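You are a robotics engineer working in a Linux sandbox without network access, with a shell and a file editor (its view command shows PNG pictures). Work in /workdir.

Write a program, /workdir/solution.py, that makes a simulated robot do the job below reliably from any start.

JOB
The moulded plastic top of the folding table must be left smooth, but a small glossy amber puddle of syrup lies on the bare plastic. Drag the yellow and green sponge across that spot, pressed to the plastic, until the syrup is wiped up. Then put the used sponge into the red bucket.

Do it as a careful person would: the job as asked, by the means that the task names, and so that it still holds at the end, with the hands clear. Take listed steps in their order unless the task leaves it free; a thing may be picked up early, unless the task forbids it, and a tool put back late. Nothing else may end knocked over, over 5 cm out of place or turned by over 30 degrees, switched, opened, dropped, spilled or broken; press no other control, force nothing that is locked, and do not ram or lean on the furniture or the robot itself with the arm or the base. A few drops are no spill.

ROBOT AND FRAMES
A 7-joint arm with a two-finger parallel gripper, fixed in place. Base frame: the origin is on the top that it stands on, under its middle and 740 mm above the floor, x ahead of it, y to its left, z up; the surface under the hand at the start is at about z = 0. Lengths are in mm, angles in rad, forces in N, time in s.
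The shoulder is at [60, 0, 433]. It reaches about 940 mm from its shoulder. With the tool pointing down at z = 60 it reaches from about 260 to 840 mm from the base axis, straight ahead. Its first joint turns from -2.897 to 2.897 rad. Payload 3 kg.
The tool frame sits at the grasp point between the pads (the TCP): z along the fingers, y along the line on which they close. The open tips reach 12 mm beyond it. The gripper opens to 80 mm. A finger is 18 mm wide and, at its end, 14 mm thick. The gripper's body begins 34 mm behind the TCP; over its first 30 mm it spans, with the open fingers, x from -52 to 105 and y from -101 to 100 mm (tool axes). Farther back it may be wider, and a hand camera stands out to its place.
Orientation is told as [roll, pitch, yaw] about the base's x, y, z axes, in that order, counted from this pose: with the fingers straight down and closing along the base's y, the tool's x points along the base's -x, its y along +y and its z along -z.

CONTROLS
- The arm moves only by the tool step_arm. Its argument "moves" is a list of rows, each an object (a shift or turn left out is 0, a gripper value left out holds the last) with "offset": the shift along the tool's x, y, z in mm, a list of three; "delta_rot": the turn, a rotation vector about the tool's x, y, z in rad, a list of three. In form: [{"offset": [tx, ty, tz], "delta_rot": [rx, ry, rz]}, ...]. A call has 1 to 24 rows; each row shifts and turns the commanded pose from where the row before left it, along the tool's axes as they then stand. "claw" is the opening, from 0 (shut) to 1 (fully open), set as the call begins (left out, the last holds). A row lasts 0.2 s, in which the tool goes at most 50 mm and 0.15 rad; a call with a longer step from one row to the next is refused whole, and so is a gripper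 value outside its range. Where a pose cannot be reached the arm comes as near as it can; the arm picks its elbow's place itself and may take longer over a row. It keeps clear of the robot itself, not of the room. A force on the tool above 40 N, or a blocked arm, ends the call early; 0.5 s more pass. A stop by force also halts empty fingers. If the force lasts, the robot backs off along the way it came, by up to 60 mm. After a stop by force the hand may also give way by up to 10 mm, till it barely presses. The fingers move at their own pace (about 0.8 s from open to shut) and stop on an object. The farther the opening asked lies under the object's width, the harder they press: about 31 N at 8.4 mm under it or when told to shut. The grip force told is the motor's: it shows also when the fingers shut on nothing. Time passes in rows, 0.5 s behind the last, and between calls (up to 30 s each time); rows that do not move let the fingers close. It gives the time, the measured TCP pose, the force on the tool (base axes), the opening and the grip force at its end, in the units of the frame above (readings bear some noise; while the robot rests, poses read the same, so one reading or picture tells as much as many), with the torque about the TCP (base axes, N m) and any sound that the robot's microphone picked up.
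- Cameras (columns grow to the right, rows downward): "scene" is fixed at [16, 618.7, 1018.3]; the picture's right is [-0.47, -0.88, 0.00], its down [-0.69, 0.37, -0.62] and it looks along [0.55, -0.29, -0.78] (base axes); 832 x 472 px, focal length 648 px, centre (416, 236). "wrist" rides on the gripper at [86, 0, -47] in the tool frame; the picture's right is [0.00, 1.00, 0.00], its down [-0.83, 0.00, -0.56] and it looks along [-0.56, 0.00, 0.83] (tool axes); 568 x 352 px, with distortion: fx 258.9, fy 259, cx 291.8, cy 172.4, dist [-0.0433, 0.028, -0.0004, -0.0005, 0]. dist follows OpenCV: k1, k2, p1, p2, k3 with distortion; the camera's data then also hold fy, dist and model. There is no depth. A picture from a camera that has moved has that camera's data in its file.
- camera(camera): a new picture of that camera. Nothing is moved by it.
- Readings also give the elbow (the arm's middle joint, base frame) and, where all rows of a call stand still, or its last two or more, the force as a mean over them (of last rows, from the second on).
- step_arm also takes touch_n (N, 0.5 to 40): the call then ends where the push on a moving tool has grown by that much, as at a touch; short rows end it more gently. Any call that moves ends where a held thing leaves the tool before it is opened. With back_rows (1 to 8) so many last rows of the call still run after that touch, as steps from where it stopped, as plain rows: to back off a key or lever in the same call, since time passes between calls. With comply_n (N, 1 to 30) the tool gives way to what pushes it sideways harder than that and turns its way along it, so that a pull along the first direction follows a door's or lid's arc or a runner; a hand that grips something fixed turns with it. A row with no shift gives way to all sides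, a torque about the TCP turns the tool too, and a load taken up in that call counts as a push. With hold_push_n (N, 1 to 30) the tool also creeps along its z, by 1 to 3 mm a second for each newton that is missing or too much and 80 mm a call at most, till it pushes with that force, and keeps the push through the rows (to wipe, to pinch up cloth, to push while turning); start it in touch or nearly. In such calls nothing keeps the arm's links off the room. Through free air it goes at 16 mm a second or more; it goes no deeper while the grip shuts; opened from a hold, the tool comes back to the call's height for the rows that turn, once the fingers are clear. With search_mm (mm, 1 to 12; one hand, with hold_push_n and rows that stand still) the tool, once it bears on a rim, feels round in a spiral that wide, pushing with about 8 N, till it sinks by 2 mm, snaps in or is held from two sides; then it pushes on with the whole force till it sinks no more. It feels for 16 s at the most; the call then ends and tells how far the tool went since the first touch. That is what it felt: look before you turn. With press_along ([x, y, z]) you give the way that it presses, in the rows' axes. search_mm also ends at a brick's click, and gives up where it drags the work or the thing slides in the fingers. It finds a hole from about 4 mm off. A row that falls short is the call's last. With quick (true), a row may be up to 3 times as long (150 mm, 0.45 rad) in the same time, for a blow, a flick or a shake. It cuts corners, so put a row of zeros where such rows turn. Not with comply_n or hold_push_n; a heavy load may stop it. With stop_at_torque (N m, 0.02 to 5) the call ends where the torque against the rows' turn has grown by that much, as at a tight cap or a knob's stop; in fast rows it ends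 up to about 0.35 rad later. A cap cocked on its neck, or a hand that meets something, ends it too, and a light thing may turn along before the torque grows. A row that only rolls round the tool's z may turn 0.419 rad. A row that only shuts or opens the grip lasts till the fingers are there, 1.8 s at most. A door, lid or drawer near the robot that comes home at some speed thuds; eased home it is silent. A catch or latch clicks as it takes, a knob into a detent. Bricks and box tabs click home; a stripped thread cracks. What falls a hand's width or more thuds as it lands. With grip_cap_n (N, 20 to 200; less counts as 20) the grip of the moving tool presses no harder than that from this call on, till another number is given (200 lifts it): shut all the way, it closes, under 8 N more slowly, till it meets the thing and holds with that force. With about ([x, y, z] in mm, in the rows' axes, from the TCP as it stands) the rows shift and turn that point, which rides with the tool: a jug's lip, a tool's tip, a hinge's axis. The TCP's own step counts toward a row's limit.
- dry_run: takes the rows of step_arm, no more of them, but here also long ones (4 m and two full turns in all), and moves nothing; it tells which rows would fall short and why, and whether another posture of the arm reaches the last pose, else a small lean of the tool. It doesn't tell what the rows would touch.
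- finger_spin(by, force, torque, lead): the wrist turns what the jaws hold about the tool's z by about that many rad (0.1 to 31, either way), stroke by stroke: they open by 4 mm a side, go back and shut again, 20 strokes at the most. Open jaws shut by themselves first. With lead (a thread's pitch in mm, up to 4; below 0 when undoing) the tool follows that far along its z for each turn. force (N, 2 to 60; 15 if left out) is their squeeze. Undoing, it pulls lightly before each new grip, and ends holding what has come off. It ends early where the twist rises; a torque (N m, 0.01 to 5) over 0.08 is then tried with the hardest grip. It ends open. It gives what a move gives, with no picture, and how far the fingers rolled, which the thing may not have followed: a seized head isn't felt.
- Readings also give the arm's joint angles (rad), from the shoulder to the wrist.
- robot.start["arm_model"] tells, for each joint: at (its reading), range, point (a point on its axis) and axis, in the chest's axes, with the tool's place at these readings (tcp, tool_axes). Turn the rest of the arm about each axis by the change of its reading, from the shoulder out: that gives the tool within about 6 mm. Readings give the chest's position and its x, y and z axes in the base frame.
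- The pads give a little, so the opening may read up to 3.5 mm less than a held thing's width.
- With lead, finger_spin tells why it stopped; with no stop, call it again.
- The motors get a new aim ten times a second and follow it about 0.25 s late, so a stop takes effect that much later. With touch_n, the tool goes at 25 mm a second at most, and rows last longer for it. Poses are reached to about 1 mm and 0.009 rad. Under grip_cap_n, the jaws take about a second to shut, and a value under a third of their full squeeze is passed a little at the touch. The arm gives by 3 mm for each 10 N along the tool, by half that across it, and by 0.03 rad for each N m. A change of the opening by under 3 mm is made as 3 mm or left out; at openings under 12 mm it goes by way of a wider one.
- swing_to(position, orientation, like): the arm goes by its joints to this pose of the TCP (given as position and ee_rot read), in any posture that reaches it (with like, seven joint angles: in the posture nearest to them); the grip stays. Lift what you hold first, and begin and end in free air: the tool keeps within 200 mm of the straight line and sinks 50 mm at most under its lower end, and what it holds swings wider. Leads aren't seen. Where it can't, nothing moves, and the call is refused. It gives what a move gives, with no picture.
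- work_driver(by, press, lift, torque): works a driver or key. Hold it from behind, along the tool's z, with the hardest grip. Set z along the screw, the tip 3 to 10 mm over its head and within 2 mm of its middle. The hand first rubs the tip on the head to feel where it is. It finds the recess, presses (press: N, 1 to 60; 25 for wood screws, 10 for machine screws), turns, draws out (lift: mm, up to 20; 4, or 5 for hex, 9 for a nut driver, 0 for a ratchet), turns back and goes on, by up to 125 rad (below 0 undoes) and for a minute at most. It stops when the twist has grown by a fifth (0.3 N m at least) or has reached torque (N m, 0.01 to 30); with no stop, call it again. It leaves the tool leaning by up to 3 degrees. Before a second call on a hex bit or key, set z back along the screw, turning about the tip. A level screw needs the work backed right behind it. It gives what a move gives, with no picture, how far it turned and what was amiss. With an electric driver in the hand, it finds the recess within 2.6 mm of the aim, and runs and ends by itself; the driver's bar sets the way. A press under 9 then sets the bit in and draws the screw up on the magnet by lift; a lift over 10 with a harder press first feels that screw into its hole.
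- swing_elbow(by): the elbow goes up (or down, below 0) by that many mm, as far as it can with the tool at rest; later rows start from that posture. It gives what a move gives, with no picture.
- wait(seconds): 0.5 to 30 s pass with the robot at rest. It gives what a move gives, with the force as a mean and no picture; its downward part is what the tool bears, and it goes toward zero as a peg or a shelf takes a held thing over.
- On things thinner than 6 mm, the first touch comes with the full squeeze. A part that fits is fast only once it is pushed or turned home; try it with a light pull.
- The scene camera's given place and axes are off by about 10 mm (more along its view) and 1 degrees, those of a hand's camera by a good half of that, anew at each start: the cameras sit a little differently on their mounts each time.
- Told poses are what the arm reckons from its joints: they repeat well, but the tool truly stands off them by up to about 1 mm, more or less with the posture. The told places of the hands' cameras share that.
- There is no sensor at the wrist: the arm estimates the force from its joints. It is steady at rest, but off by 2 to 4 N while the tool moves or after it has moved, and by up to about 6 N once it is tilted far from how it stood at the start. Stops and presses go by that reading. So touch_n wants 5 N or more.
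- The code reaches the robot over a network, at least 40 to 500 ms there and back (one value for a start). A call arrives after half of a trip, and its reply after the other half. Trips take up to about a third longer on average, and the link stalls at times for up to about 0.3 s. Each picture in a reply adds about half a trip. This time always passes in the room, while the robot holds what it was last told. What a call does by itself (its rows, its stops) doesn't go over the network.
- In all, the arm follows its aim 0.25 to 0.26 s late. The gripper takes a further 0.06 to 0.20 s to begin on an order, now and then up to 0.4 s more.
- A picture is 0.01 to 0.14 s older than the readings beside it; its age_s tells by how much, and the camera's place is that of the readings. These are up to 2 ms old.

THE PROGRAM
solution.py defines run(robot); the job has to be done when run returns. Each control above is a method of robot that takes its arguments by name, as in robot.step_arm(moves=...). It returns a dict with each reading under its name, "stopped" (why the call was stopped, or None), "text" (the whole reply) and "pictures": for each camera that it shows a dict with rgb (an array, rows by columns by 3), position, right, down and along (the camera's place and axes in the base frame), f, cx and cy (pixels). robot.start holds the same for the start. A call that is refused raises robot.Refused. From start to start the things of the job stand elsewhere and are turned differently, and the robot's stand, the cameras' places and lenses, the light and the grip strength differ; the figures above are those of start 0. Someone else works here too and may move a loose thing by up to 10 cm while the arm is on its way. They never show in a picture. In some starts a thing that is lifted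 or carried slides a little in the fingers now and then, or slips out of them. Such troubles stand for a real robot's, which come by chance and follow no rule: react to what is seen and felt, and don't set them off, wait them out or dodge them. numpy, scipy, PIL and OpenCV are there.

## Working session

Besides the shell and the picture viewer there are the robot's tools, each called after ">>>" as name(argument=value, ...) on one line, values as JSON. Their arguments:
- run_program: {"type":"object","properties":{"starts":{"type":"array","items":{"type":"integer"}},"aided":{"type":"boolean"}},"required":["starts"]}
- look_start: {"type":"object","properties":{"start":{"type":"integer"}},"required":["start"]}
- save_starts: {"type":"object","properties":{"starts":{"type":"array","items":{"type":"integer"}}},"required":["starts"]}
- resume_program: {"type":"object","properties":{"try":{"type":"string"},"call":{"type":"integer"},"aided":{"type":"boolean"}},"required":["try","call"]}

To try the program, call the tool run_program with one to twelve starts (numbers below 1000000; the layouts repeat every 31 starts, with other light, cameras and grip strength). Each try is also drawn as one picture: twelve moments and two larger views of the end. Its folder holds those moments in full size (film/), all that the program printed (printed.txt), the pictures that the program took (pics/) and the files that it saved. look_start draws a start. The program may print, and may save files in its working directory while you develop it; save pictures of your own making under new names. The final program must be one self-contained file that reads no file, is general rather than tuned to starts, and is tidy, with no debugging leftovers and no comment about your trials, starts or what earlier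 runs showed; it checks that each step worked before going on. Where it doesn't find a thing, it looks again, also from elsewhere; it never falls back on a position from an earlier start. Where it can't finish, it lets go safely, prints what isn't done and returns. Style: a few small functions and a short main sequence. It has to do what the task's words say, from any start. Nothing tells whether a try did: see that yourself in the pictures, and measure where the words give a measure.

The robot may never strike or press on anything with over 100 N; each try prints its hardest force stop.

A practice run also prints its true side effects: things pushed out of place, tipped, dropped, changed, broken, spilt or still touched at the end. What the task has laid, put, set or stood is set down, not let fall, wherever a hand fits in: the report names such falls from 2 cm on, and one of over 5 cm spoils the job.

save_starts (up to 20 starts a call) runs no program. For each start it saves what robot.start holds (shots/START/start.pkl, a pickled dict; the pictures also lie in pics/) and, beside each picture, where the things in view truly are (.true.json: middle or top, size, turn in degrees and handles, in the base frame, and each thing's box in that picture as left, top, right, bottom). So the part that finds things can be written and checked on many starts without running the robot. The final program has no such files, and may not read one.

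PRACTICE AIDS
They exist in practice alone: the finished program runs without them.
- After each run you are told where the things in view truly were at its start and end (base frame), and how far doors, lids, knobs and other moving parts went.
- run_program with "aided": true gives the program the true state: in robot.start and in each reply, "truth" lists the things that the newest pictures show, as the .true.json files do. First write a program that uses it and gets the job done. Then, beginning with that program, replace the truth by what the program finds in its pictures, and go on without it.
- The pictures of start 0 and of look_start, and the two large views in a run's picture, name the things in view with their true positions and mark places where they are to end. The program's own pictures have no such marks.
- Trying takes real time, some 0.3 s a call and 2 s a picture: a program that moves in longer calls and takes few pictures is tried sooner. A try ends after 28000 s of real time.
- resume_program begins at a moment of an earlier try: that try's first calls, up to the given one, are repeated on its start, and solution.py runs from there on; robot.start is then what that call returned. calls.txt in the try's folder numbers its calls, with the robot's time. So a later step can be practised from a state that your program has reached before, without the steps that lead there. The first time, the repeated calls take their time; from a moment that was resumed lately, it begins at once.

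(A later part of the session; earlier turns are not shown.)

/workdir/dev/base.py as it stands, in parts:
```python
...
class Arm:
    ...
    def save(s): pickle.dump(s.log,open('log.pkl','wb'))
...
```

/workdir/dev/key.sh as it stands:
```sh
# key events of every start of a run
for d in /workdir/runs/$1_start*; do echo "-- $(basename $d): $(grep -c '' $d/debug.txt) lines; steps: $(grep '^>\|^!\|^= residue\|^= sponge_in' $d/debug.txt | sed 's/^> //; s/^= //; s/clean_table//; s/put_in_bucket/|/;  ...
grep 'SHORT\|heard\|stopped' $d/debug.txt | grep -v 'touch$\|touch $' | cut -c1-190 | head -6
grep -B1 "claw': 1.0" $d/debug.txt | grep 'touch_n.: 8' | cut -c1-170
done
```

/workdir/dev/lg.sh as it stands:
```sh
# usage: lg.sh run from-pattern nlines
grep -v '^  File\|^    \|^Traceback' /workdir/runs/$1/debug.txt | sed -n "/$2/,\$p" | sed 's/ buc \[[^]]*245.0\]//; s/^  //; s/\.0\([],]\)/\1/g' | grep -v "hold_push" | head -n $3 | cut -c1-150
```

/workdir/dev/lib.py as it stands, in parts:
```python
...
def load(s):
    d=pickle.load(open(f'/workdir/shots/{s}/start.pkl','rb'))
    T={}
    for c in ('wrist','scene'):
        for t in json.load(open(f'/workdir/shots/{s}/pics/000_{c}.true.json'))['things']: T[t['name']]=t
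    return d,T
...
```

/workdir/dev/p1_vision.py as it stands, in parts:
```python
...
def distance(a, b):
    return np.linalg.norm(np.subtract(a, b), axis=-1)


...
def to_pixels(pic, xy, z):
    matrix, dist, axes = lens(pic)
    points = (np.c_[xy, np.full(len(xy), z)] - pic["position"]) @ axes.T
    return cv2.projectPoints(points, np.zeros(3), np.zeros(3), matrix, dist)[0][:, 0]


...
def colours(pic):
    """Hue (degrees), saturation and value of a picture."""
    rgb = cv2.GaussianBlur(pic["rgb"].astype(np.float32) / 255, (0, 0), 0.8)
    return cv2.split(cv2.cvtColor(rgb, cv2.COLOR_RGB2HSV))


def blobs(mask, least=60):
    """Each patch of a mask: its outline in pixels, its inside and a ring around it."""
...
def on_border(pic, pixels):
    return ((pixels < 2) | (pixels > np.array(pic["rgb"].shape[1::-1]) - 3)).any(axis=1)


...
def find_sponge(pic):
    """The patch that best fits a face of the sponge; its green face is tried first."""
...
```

>>> run_program(starts=[10,7,9,15,16,17,18,19,20,21,53,58], aided=true)

```text
start 10: the program ran to its end; ended at 183 s after 108 calls; force stops 0; side effects: none; picture: runs/016_start10/film.png
truly, at the start (base frame, mm): sponge middle [243.0, 328.0, 16.0]; bucket middle [648.0, 699.0, 133.0], turned 45.0 degrees; detergent bottle cap middle [523.0, 28.0, 174.0], turned -135.0 degrees; softener bottle cap middle [594.0, -42.0, 174.0], turned -135.0 degrees
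truly, at the end (base frame, mm): sponge middle [635.0, 675.0, 20.0]; bucket middle [645.0, 689.0, 133.0], turned 42.0 degrees; bucket handle middle [735.0, 591.0, 238.0], turned to 93.0 degrees (shut 93.0, open -93.0)
truly, parts that move: bucket handle turns from 93 (shut) to -93 (open) degrees: 93 at the start, 93 to 93 on the way, 93 at the end

start 7: the program ran to its end; ended at 217 s after 119 calls; force stops 0; side effects: none; picture: runs/016_start7/film.png
truly, at the start (base frame, mm): sponge middle [379.0, 84.0, 16.0]; bucket middle [936.0, 40.0, 133.0], turned 179.0 degrees
truly, at the end (base frame, mm): sponge middle [913.0, 42.0, 20.0]; bucket middle [929.0, 42.0, 133.0], turned 177.0 degrees; bucket handle middle [936.0, 175.0, 238.0], turned to 93.0 degrees (shut 93.0, open -93.0)
truly, parts that move: bucket handle turns from 93 (shut) to -93 (open) degrees: 93 at the start, 93 to 93 on the way, 93 at the end

start 9: the program ran to its end; ended at 217 s after 109 calls; force stops 0; side effects: none; picture: runs/016_start9/film.png
truly, at the start (base frame, mm): sponge middle [217.0, 401.0, 16.0]; bucket middle [626.0, 718.0, 133.0], turned 135.0 degrees
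truly, at the end (base frame, mm): sponge middle [618.0, 701.0, 20.0]; bucket middle [627.0, 714.0, 133.0], turned 137.0 degrees; bucket handle middle [717.0, 811.0, 238.0], turned to 93.0 degrees (shut 93.0, open -93.0)
truly, parts that move: bucket handle turns from 93 (shut) to -93 (open) degrees: 93 at the start, 93 to 93 on the way, 93 at the end

start 15: the program ran to its end; ended at 198 s after 105 calls; force stops 0; side effects: none; picture: runs/016_start15/film.png
truly, at the start (base frame, mm): sponge middle [317.0, 218.0, 16.0]; bucket middle [697.0, 647.0, 133.0], turned 135.0 degrees
truly, at the end (base frame, mm): sponge middle [686.0, 633.0, 20.0]; bucket middle [696.0, 645.0, 133.0], turned 138.0 degrees; bucket handle middle [785.0, 744.0, 238.0], turned to 93.0 degrees (shut 93.0, open -93.0)
truly, parts that move: bucket handle turns from 93 (shut) to -93 (open) degrees: 93 at the start, 93 to 93 on the way, 93 at the end

start 16: the program ran to its end; ended at 181 s after 111 calls; force stops 0; side effects: none; picture: runs/016_start16/film.png
truly, at the start (base frame, mm): sponge middle [269.0, 396.0, 16.0]; bucket middle [610.0, 682.0, 133.0], turned -131.0 degrees
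truly, at the end (base frame, mm): sponge middle [594.0, 666.0, 20.0]; bucket middle [604.0, 679.0, 133.0], turned -135.0 degrees; bucket handle middle [511.0, 773.0, 238.0], turned to 93.0 degrees (shut 93.0, open -93.0)
truly, parts that move: bucket handle turns from 93 (shut) to -93 (open) degrees: 93 at the start, 93 to 93 on the way, 93 at the end

start 17: the program ran to its end; ended at 194 s after 102 calls; force stops 0; side effects: none; picture: runs/016_start17/film.png
truly, at the start (base frame, mm): sponge middle [491.0, -10.0, 16.0]; bucket middle [969.0, 77.0, 133.0], turned 89.0 degrees
truly, at the end (base frame, mm): sponge middle [952.0, 70.0, 20.0]; bucket middle [968.0, 79.0, 133.0], turned 95.0 degrees; bucket handle middle [1100.0, 90.0, 238.0], turned to 93.0 degrees (shut 93.0, open -93.0)
truly, parts that move: bucket handle turns from 93 (shut) to -93 (open) degrees: 93 at the start, 93 to 93 on the way, 93 at the end

start 18: the program ran to its end; ended at 199 s after 102 calls; force stops 0; side effects: none; picture: runs/016_start18/film.png
truly, at the start (base frame, mm): sponge middle [310.0, 424.0, 16.0]; bucket middle [626.0, 718.0, 133.0], turned 135.0 degrees
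truly, at the end (base frame, mm): sponge middle [617.0, 702.0, 20.0]; bucket middle [627.0, 716.0, 133.0], turned 138.0 degrees; bucket handle middle [716.0, 814.0, 238.0], turned to 93.0 degrees (shut 93.0, open -93.0)
truly, parts that move: bucket handle turns from 93 (shut) to -93 (open) degrees: 93 at the start, 93 to 93 on the way, 93 at the end

start 19: the program ran to its end; ended at 191 s after 102 calls; force stops 0; side effects: none; picture: runs/016_start19/film.png
truly, at the start (base frame, mm): sponge middle [393.0, 15.0, 16.0]; bucket middle [979.0, -14.0, 133.0], turned -4.0 degrees
truly, at the end (base frame, mm): sponge middle [956.0, -16.0, 20.0]; bucket middle [973.0, -12.0, 133.0], turned -4.0 degrees; bucket handle middle [965.0, -144.0, 238.0], turned to 93.0 degrees (shut 93.0, open -93.0)
truly, parts that move: bucket handle turns from 93 (shut) to -93 (open) degrees: 93 at the start, 93 to 93 on the way, 93 at the end

start 20: the program ran to its end; ended at 185 s after 103 calls; force stops 0; side effects: none; picture: runs/016_start20/film.png
truly, at the start (base frame, mm): sponge middle [248.0, 353.0, 16.0]; bucket middle [674.0, 668.0, 133.0], turned -134.0 degrees; detergent bottle cap middle [523.0, -42.0, 174.0], turned -135.0 degrees; softener bottle cap middle [594.0, -113.0, 174.0], turned -135.0 degrees
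truly, at the end (base frame, mm): sponge middle [660.0, 652.0, 20.0]; bucket middle [670.0, 665.0, 133.0], turned -136.0 degrees; bucket handle middle [579.0, 761.0, 238.0], turned to 93.0 degrees (shut 93.0, open -93.0)
truly, parts that move: bucket handle turns from 93 (shut) to -93 (open) degrees: 93 at the start, 93 to 93 on the way, 93 at the end

start 21: the program ran to its end; ended at 56 s after 43 calls; force stops 0; side effects: sponge was laid on the spill, not wiped over it; picture: runs/016_start21/film.png
truly, at the start (base frame, mm): sponge middle [420.0, -52.0, 16.0]; bucket middle [934.0, 41.0, 133.0], turned -81.0 degrees
truly, at the end (base frame, mm): sponge middle [420.0, -52.0, 16.0]; bucket middle [934.0, 41.0, 133.0], turned -81.0 degrees; bucket handle middle [803.0, 21.0, 238.0], turned to 93.0 degrees (shut 93.0, open -93.0)
truly, parts that move: bucket handle turns from 93 (shut) to -93 (open) degrees: 93 at the start, 93 to 93 on the way, 93 at the end
Not done: wiping up the syrup and putting the sponge away (the syrup was not found).

start 53: the program ran to its end; ended at 185 s after 105 calls; force stops 0; side effects: none; picture: runs/016_start53/film.png
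truly, at the start (base frame, mm): sponge middle [279.0, 0.0, 16.0]; bucket middle [971.0, 1.0, 133.0], turned -177.0 degrees
truly, at the end (base frame, mm): sponge middle [947.0, 0.0, 20.0]; bucket middle [964.0, -2.0, 133.0], turned 176.0 degrees; bucket handle middle [974.0, 131.0, 238.0], turned to 93.0 degrees (shut 93.0, open -93.0)
truly, parts that move: bucket handle turns from 93 (shut) to -93 (open) degrees: 93 at the start, 93 to 93 on the way, 93 at the end

start 58: the program ran to its end; ended at 179 s after 105 calls; force stops 0; side effects: none; picture: runs/016_start58/film.png
truly, at the start (base frame, mm): sponge middle [272.0, -21.0, 16.0]; bucket middle [945.0, 26.0, 133.0], turned -179.0 degrees
truly, at the end (base frame, mm): sponge middle [927.0, 17.0, 20.0]; bucket middle [943.0, 18.0, 133.0], turned 173.0 degrees; bucket handle middle [959.0, 149.0, 238.0], turned to 93.0 degrees (shut 93.0, open -93.0)
truly, parts that move: bucket handle turns from 93 (shut) to -93 (open) degrees: 93 at the start, 93 to 93 on the way, 93 at the end
```

```bash
cd /workdir; sh dev/lg.sh 016_start21 '.' 34; sh dev/key.sh 016 | grep -v "touch_n': 8} .* 56\]"; python3 - <<'E'
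import pickle,numpy as np,cv2
from PIL import Image
L=[l for l in pickle.load(open('runs/016_start21/log.pkl','rb')) if l[0]!='mount']
ims=[cv2.resize(l[1]['rgb'],(568,352)) for l in L][:9]
while len(ims)%3: ims.append(ims[0]*0)
Image.fromarray(np.vstack([np.hstack(ims[k:k+3]) for k in range(0,len(ims),3)])).save('pics/s21.png')
E
```

```text
= find_syrup [595.6  -6.4]
= find_sponge (array([415.2, -59.6]), 2.08, 32, True)
= find_bucket [924.9  41.7]
= find_syrup [600.1  17.6]
= find_sponge (array([417.6, -35.3]), 2.07, 32, True)
= find_bucket [924.1  29.3]
#1 t3 11r  [645  18 310] [0, 0.35, 0.03] F [-3  0  2] g80/0 q [-0.3  1.7  0.1 -0.1] e682  
#2 pic[0] w spo [420, -52, 16] buc [934, 41, 133] y-81.0 t0
= find_syrup None
#3 pic[1] s spo [420, -52, 16] buc [934, 41, 133] y-81.0 t0
#4 pic[2] w spo [420, -52, 16] buc [934, 41, 133] y-81.0 t0
= find_syrup [600.1  17.7]
= find_syrup None
#5 pic[3] w spo [420, -52, 16] buc [934, 41, 133] y-81.0 t0
= find_syrup None
#6 t6 7r  [440   1 480] [-0, 0.25, 0] F [0 1 1] g80/0 q [-0.3  2.3 -0.1  0.1] e755  
#7 pic[4] s spo [420, -52, 16] buc [934, 41, 133] y-81.0 t0
#8 pic[5] w spo [420, -52, 16] buc [934, 41, 133] y-81.0 t0
= find_syrup [600.1  17.6]
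= find_syrup None
#9 t9 7r  [646  18 310] [0, 0.35, 0.03] F [-2  1  1] g80/0 q [-0.3  1.7  0.1 -0.1] e682  
#10 pic[6] w spo [420, -52, 16] buc [934, 41, 133] y-81.0 t0
= find_syrup None
#11 t12 12r  [325 274 480] [-0, 0.26, 0.8] F [-1  1  1] g80/0 q [ 0.1  2.3  0.  -0. ] e757  
#12 pic[7] s spo [420, -52, 16] buc [934, 41, 133] y-81.0 t0
#13 pic[8] w spo [420, -52, 16] buc [934, 41, 133] y-81.0 t0
= find_syrup [600.1  17.6]
= find_syrup [603.5  -8.6]
#14 t16 12r  [646  19 308] [0, 0.35, 0.04] F [-2  1  2] g80/0 q [-0.3  1.7  0.1 -0.1] e681  
#15 pic[9] w spo [420, -52, 16] buc [934, 41, 133] y-81.0 t0
= find_syrup None
#16 t17 2r  [647  -8 310] [0, 0.34, -0.02] F [-2  0  1] g80/0 q [-0.3  1.7  0.1 -0.1] e679  
#17 pic[10] w spo [420, -52, 16] buc [934, 41, 133] y-81.0 t0
= find_syrup None
-- 016_start10: 142 lines; steps:  take wipe lay residue 0 | slide take lower_into sponge_in True | slide 
-- 016_start15: 139 lines; steps:  take wipe lay residue 0 | slide take lower_into sponge_in True | slide 
  #88 t165 2r {'touch_n': 8} [501 439  57] [0.0, 0.42, 0.79] F [1 1 0] g36/6 q [ 0.2  1.4 -0.2  0.1] e516  
-- 016_start16: 146 lines; steps:  take wipe lay residue 0 | slide take lower_into sponge_in True | slide 
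  #84 t128 3r  [297 233  48] [-0.0, 0.0, 0.94] F [1 0 2] g38/6 q [-0.3  2.7 -0.8  0.5] e643  stopped in row 3: the held thing left the tool
-- 016_start17: 136 lines; steps:  take wipe lay residue 0 | slide take lower_into sponge_in True | slide 
-- 016_start18: 136 lines; steps:  take wipe lay residue 0 | slide take lower_into sponge_in True | slide 
-- 016_start19: 136 lines; steps:  take wipe lay residue 0 | slide take lower_into sponge_in True | slide 
-- 016_start20: 137 lines; steps:  take wipe lay residue 0 | slide take lower_into sponge_in True | slide 
  #86 t155 2r {'touch_n': 8} [509 438  57] [-0.0, 0.42, 0.77] F [ 0  1 -4] g37/6 q [ 0.2  1.4 -0.2  0.1] e514  
-- 016_start21: 74 lines; steps: 
-- 016_start53: 139 lines; steps:  take wipe lay residue 0 | slide take lower_into sponge_in True | slide 
-- 016_start58: 139 lines; steps:  take wipe lay residue 0 | slide take lower_into sponge_in True | slide 
-- 016_start7: 157 lines; steps:  take wipe lay residue 0 | slide take lower_into sponge_in True | slide 
  #34 t46 3r {'claw': 0.45} [378  84  27] [-0.0, -0.0, 0.41] F [-1  0  4] g38/7 q [ 0.   2.7  0.1 -0.2] e624  stopped in row 3: the held thing left the tool
  #35 t48 3r  [377  83  49] [0.0, 0.0, 0.41] F [ 0 -1  1] g37/7 q [ 0.   2.8  0.1 -0.2] e648  stopped in row 3: the held thing left the tool
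  #102 t186 2r {'touch_n': 8} [682  26  57] [0.0, 0.42, 0.04] F [0 2 2] g37/6 q [ 0.2  1.4 -0.2  0.1] e515  
-- 016_start9: 143 lines; steps:  take wipe lay residue 0 | slide take lower_into sponge_in True | slide 
```

View /workdir/pics/s21.png

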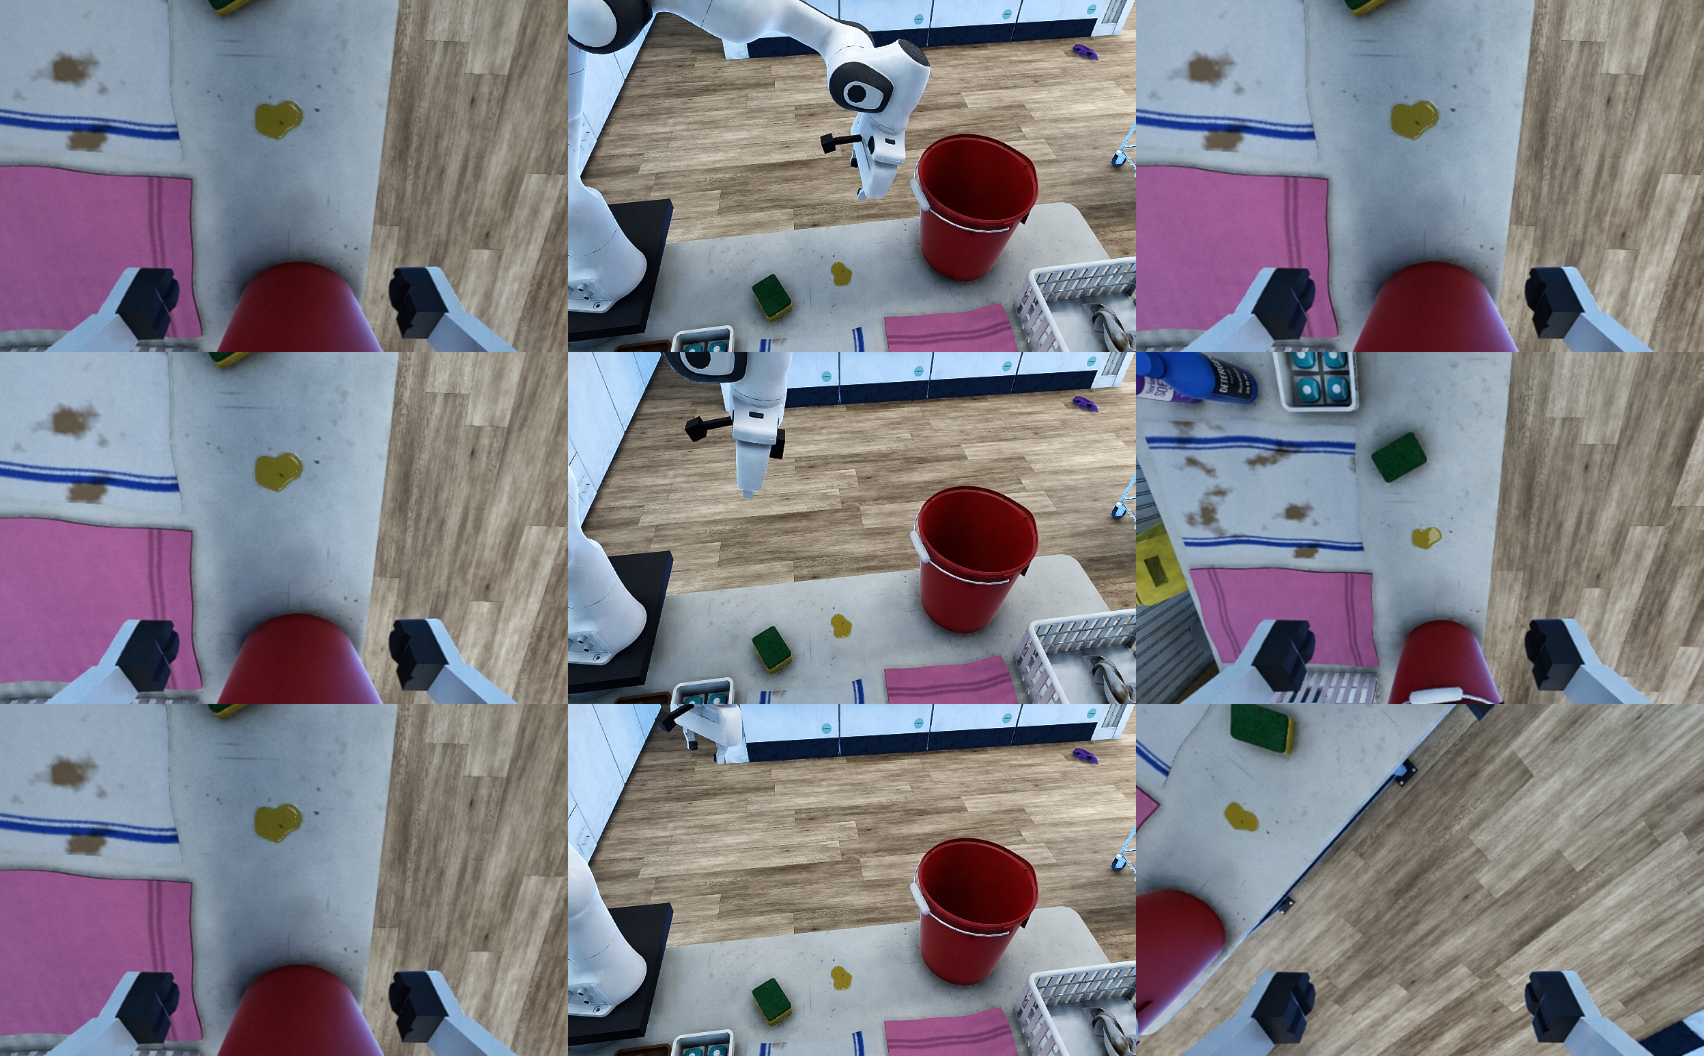

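```bash
cd /workdir; cat > dev/t_col.py <<'E'
import sys,pickle,glob,numpy as np,cv2
np.set_printoptions(suppress=True,precision=2,linewidth=200)
exec(open('dev/p1_vision.py').read()); exec(open('dev/p2_act.py').read())
seen=set()
def samp(pic,c,r,z,ch):
    g=np.mgrid[-r:r+1:2,-r:r+1:2].reshape(2,-1).T; g=g[distance(g,0)<=r]
    px=to_pixels(pic,c+g,z).round().astype(int); px=px[~on_border(pic,px)]
    return [np.percentile(x[px[:,1],px[:,0]],[3,50,97]) for x in ch] if len(px)>20 else None
for run_ in sorted(glob.glob('runs/0[01][0-9]_start*/log.pkl'),reverse=True):
    s=int(run_.split('start')[1].split('/')[0])
    if s in seen or int(run_[5:8])<9: continue
    seen.add(s)
    L=[l for l in pickle.load(open(run_,'rb')) if l[0]!='mount' and 'dist' in l[1]]
    pic=L[0][1]; h,sa,v=colours(pic)
    c=[(i.sum(),p,i,r) for p,i,r in blobs((h>38)&(h<75)&(sa>0.35),200) if abs(p.mean(0)-[285,115]).max()<60]
    _,p,i,r=max(c,key=lambda x:x[0]); e=cv2.erode(i.astype(np.uint8),np.ones((5,5)))>0
    out='%3d syrup h%s s%s ring s%s v%s'%(s,np.percentile(h[e],[3,97]).round(),np.percentile(sa[e],[3,50]),np.percentile(sa[r],[50,90]),np.percentile(v[r],[10]))
    for l in L:
        sp=find_sponge(l[1])
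        if sp and l[1]['position'][2]<400:
            a=samp(l[1],sp.xy,20,32,colours(l[1])); out+=' sponge h%s s%s v%.2f'%(a[0][[0,2]].round(),a[1][:1],a[2][1]); break
    print(out)
E
python3 dev/t_col.py
```

```text
  9 syrup h[46. 48.] s[0.64 0.72] ring s[0.06 0.09] v[0.6] sponge h[142. 146.] s[0.76] v0.18
  7 syrup h[50. 52.] s[0.36 0.68] ring s[0.12 0.16] v[0.61] sponge h[144. 146.] s[0.77] v0.21
 58 syrup h[52. 54.] s[0.53 0.68] ring s[0.15 0.17] v[0.61] sponge h[143. 147.] s[0.8] v0.18
 53 syrup h[44. 46.] s[0.69 0.73] ring s[0.07 0.07] v[0.6] sponge h[138. 141.] s[0.77] v0.16
 21 syrup h[57. 59.] s[0.58 0.69] ring s[0.25 0.27] v[0.56]
 20 syrup h[53. 54.] s[0.55 0.65] ring s[0.2  0.21] v[0.74] sponge h[147. 150.] s[0.75] v0.21
 19 syrup h[54. 56.] s[0.56 0.68] ring s[0.2  0.21] v[0.61] sponge h[144. 146.] s[0.76] v0.23
 18 syrup h[52. 55.] s[0.65 0.7 ] ring s[0.14 0.17] v[0.64] sponge h[141. 144.] s[0.76] v0.24
 17 syrup h[54. 57.] s[0.37 0.64] ring s[0.19 0.23] v[0.7] sponge h[147. 152.] s[0.79] v0.21
 16 syrup h[51. 54.] s[0.35 0.68] ring s[0.14 0.18] v[0.77] sponge h[141. 144.] s[0.71] v0.30
 15 syrup h[53. 55.] s[0.61 0.66] ring s[0.14 0.17] v[0.82] sponge h[145. 148.] s[0.76] v0.25
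 10 syrup h[48. 50.] s[0.36 0.48] ring s[0.07 0.1 ] v[0.55] sponge h[144. 146.] s[0.7] v0.22
  8 syrup h[50. 52.] s[0.27 0.68] ring s[0.17 0.17] v[0.63] sponge h[145. 148.] s[0.8] v0.17
 22 syrup h[53. 54.] s[0.36 0.7 ] ring s[0.16 0.17] v[0.63] sponge h[143. 145.] s[0.8] v0.19
 14 syrup h[53. 56.] s[0.6  0.68] ring s[0.17 0.2 ] v[0.69] sponge h[143. 147.] s[0.71] v0.27
 12 syrup h[53. 56.] s[0.3  0.61] ring s[0.2  0.22] v[0.64] sponge h[147. 151.] s[0.78] v0.22
 11 syrup h[49. 51.] s[0.6  0.74] ring s[0.08 0.1 ] v[0.59] sponge h[139. 142.] s[0.69] v0.28
 30 syrup h[47. 50.] s[0.36 0.73] ring s[0.08 0.11] v[0.55] sponge h[140. 145.] s[0.82] v0.13
 27 syrup h[50. 52.] s[0.37 0.65] ring s[0.14 0.17] v[0.75] sponge h[144. 147.] s[0.76] v0.23
 13 syrup h[51. 53.] s[0.41 0.7 ] ring s[0.16 0.19] v[0.67] sponge h[143. 147.] s[0.78] v0.20
  6 syrup h[47. 50.] s[0.64 0.7 ] ring s[0.11 0.15] v[0.63] sponge h[146. 150.] s[0.76] v0.19
  3 syrup h[51. 52.] s[0.46 0.7 ] ring s[0.06 0.08] v[0.75] sponge h[143. 146.] s[0.79] v0.18
  1 syrup h[50. 52.] s[0.45 0.74] ring s[0.1  0.12] v[0.55] sponge h[137. 142.] s[0.8] v0.13
  5 syrup h[47. 49.] s[0.67 0.75] ring s[0.06 0.08] v[0.61] sponge h[140. 143.] s[0.73] v0.21
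  4 syrup h[51. 55.] s[0.42 0.65] ring s[0.17 0.19] v[0.65] sponge h[145. 150.] s[0.72] v0.21
  2 syrup h[51. 53.] s[0.66 0.72] ring s[0.15 0.17] v[0.64] sponge h[143. 147.] s[0.8] v0.18
```

```bash
cd /workdir && cat dev/p1_vision.py
```

```text
"""Wipe the syrup off the table with the sponge, then set the sponge down in the bucket.

The hand cannot reach the floor of a bucket that stands far off, so the bucket is slid
nearer by its rim for that step and slid back afterwards.

Lengths are in mm, angles in rad. A pose is [x, y, z, roll, pitch, yaw] of the TCP; at
yaw 0 the hand camera is on the base's -x side, and a positive pitch raises it.
"""
from collections import namedtuple
from contextlib import suppress
from itertools import combinations, product

import cv2
import numpy as np
from scipy.optimize import least_squares
from scipy.spatial.transform import Rotation

AXIS = np.array([60.0, 0.0])                            # the arm's first joint
SHOULDER_Z, FOLDED = 433, 218                           # the wrist stays this far from the shoulder
WRIST = np.array([-88, 207])                            # outward and up from the upright TCP
STAND = np.array([[-200, -130], [148, 218]])            # corners of the raised plate under the arm
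LENGTH, WIDTH, HEIGHT = 90, 60, 32                      # the sponge
RIM_R, RIM_Z, FOOT_R = 135, 265, 103                    # the bucket
CLEAR_Z, HIGH_Z = 310, 440                              # the TCP passes over everything; it looks from here
REACH_IN_R = 655                                        # the hand reaches the bucket's floor
LEAN_IN = 0.42                                          # the hand's pitch inside the bucket
OPEN, SQUEEZE = 80, 0.6                                 # finger gap; its share of the sponge's width
GRIP_DEPTH, END_GRIP, LIFT = 5, 25, 22                  # below the sponge's top; off its middle; to carry it
LOWEST_Z, WIPE_N = 16, 8                                # the fingertips stay off the table; push to wipe

Sponge = namedtuple("Sponge", "xy yaw top green_up")
Syrup = namedtuple("Syrup", "xy outline pic")
Bucket = namedtuple("Bucket", "xy")
Plan = namedtuple("Plan", "syrup home near way rest")   # the bucket's two places and way; the sponge's place


class Failure(Exception):
    """A step did not work."""


class Slipped(Failure):
    """The sponge has left the fingers."""


# ---------------------------------------------------------------- geometry

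def heading(vector):
    return np.arctan2(vector[1], vector[0])


def unit(angle):
    return np.array([np.cos(angle), np.sin(angle)])


def sides(angle):
    """The directions ahead and to the left of a heading."""
    return np.array([unit(angle), unit(angle + np.pi / 2)])


def distance(a, b):
    return np.linalg.norm(np.subtract(a, b), axis=-1)


def lens(pic):
    matrix = np.array([[pic["f"], 0, pic["cx"]], [0, pic.get("fy", pic["f"]), pic["cy"]], [0, 0, 1]])
    axes = np.array([pic["right"], pic["down"], pic["along"]])
    return matrix, np.array(pic.get("dist", np.zeros(5)), float), axes


def to_plane(pic, pixels, z):
    """Where the rays through these pixels meet the level plane at height z."""
    matrix, dist, axes = lens(pic)
    flat = cv2.undistortPoints(np.array(pixels, float).reshape(-1, 1, 2), matrix, dist)[:, 0]
    rays = flat @ axes[:2] + axes[2]
    return pic["position"][:2] + rays[:, :2] * (z - pic["position"][2]) / np.minimum(rays[:, 2:], -1e-3)


def to_pixels(pic, xy, z):
    matrix, dist, axes = lens(pic)
    points = (np.c_[xy, np.full(len(xy), z)] - pic["position"]) @ axes.T
    return cv2.projectPoints(points, np.zeros(3), np.zeros(3), matrix, dist)[0][:, 0]


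def remounted(pic, error):
    """The picture with its camera shifted by error[:3] and turned by error[3:], in its own axes."""
    axes = lens(pic)[2]
    right, down, along = Rotation.from_rotvec(error[3:]).as_matrix().T @ axes
    return dict(pic, position=pic["position"] + error[:3] @ axes, right=right, down=down, along=along)


# ---------------------------------------------------------------- seeing

def colours(pic):
    """Hue (degrees), saturation and value of a picture."""
    rgb = cv2.GaussianBlur(pic["rgb"].astype(np.float32) / 255, (0, 0), 0.8)
    return cv2.split(cv2.cvtColor(rgb, cv2.COLOR_RGB2HSV))


def blobs(mask, least=60):
    """Each patch of a mask: its outline in pixels, its inside and a ring around it."""
    for outline in cv2.findContours(mask.astype(np.uint8), cv2.RETR_EXTERNAL, cv2.CHAIN_APPROX_NONE)[0]:
        if cv2.contourArea(outline) >= least:
            inside = cv2.drawContours(np.zeros(mask.shape, np.uint8), [outline], 0, 1, -1)
            ring = cv2.dilate(inside, np.ones((17, 17))) > cv2.dilate(inside, np.ones((7, 7)))
            yield outline[:, 0], inside > 0, ring


def on_border(pic, pixels):
    return ((pixels < 2) | (pixels > np.array(pic["rgb"].shape[1::-1]) - 3)).any(axis=1)


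def find_syrup(pic):
    """The largest small, rounded amber patch that has bare plastic all around it."""
    hue, sat, val = colours(pic)
    found = []
    for pixels, _, ring in blobs((hue > 38) & (hue < 65) & (sat > 0.4)):
        outline = to_plane(pic, pixels, 0).astype(np.float32)
        shape = cv2.moments(outline)
        area, bare = shape["m00"], np.mean((sat[ring] < 0.25) & (val[ring] > 0.35))
        if 700 < area < 4200 and area > 0.8 * cv2.contourArea(cv2.convexHull(outline)) and bare > 0.9:
            xy = np.array([shape["m10"], shape["m01"]]) / area
            if distance(xy, AXIS) < 780 and not on_border(pic, pixels).any():
                found.append((area, Syrup(xy, outline, pic)))
    return max(found, key=lambda f: f[0])[1] if found else None


def find_sponge(pic):
    """The patch that best fits a face of the sponge; its green face is tried first."""
    hue, sat, val = colours(pic)
    green = (hue > 100) & (hue < 175) & (sat > 0.35)
    whole = (hue > 42) & (hue < 175) & (sat > 0.35)
    for mask, faces in ((green, [(LENGTH, WIDTH, HEIGHT)]),
                        (whole, [(LENGTH, WIDTH, HEIGHT), (LENGTH, HEIGHT, WIDTH), (WIDTH, HEIGHT, LENGTH)])):
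        found = []
        for (pixels, inside, ring), (length, width, top) in product(list(blobs(mask, 150)), faces):
            outline = to_plane(pic, pixels, top - 3).astype(np.float32)
            xy, sides, degrees = cv2.minAreaRect(outline)
            misfit = max(abs(max(sides) / length - 1), abs(min(sides) / width - 1),
                         1 - cv2.contourArea(outline) / (sides[0] * sides[1] + 1))
            dark = np.median(val[inside]) < 0.5 * np.percentile(val[ring], 75)
            coloured = dark if mask is green else top == HEIGHT or green[inside].mean() > 0.1
            if (misfit < 0.25 and coloured and mask[inside].mean() > 0.93
                    and distance(xy, AXIS) < 800 and not on_border(pic, pixels).any()):
                yaw = np.radians(degrees) + (sides[0] < sides[1]) * np.pi / 2
                found.append((misfit, Sponge(np.array(xy), yaw, top, mask is green)))
        if found:
            return min(found, key=lambda f: f[0])[1]
    return None


def find_bucket(pic):
    """The circle of the rim, fitted to the outline of the largest red patch."""
    hue, sat, _ = colours(pic)
    patches = list(blobs(((hue > 338) | (hue < 12)) & (sat > 0.45), 3000))
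    if not patches:
        return None
    pixels, inside, _ = max(patches, key=lambda patch: patch[1].sum())
    edge = to_plane(pic, pixels[~on_border(pic, pixels)], RIM_Z - 2)
    start = to_plane(pic, np.argwhere(inside).mean(axis=0)[::-1], 0.7 * RIM_Z)[0]
    trials = start + np.mgrid[-120:121:6, -120:121:6].reshape(2, -1).T
    xy = trials[np.argmax((abs(distance(trials[:, None], edge[::3]) - RIM_R) < 5).sum(axis=1))]
    xy = least_squares(lambda c: distance(edge, c) - RIM_R, xy, loss="arctan", f_scale=3).x
    on_rim = edge[abs(distance(edge, xy) - RIM_R) < 5] - xy
    sectors = np.unique(np.floor(np.degrees(heading(on_rim.T)) / 10))
    return Bucket(xy) if len(sectors) >= 14 and distance(xy, AXIS) < 1150 else None


def mount_error(pics):
    """The hand camera's offset that makes marks on the table agree between pictures."""
    sift = cv2.SIFT_create(contrastThreshold=0.01)
    marks = [sift.detectAndCompute(cv2.cvtColor(pic["rgb"], cv2.COLOR_RGB2GRAY), None) for pic in pics]
    pairs = []
    for i, j in combinations([k for k in range(len(pics)) if len(marks[k][0]) > 2], 2):
        both = np.array([(marks[i][0][best.queryIdx].pt, marks[j][0][best.trainIdx].pt)
                         for best, second in cv2.BFMatcher().knnMatch(marks[i][1], marks[j][1], k=2)
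                         if best.distance < 0.8 * second.distance])
        if len(both):
            both = both[distance(to_plane(pics[i], both[:, 0], 0), to_plane(pics[j], both[:, 1], 0)) < 40]
        if len(both):
            pairs.append((i, j, both))

    def misses(error):
        seen = [remounted(pic, error) for pic in pics]
        off = [(to_pixels(seen[j], to_plane(seen[i], both[:, 0], 0), 0) - both[:, 1]).ravel()
               for i, j, both in pairs]
        return np.concatenate(off + [error / ([10] * 3 + [0.02] * 3)])

    error = np.zeros(6)
    for scale in (5, 1):
        fit = least_squares(misses, error, loss="cauchy", f_scale=scale, x_scale=[1] * 3 + [0.002] * 3)
        error = fit.x
    return error if np.sum(abs(fit.fun) < 1) > 150 else None
```

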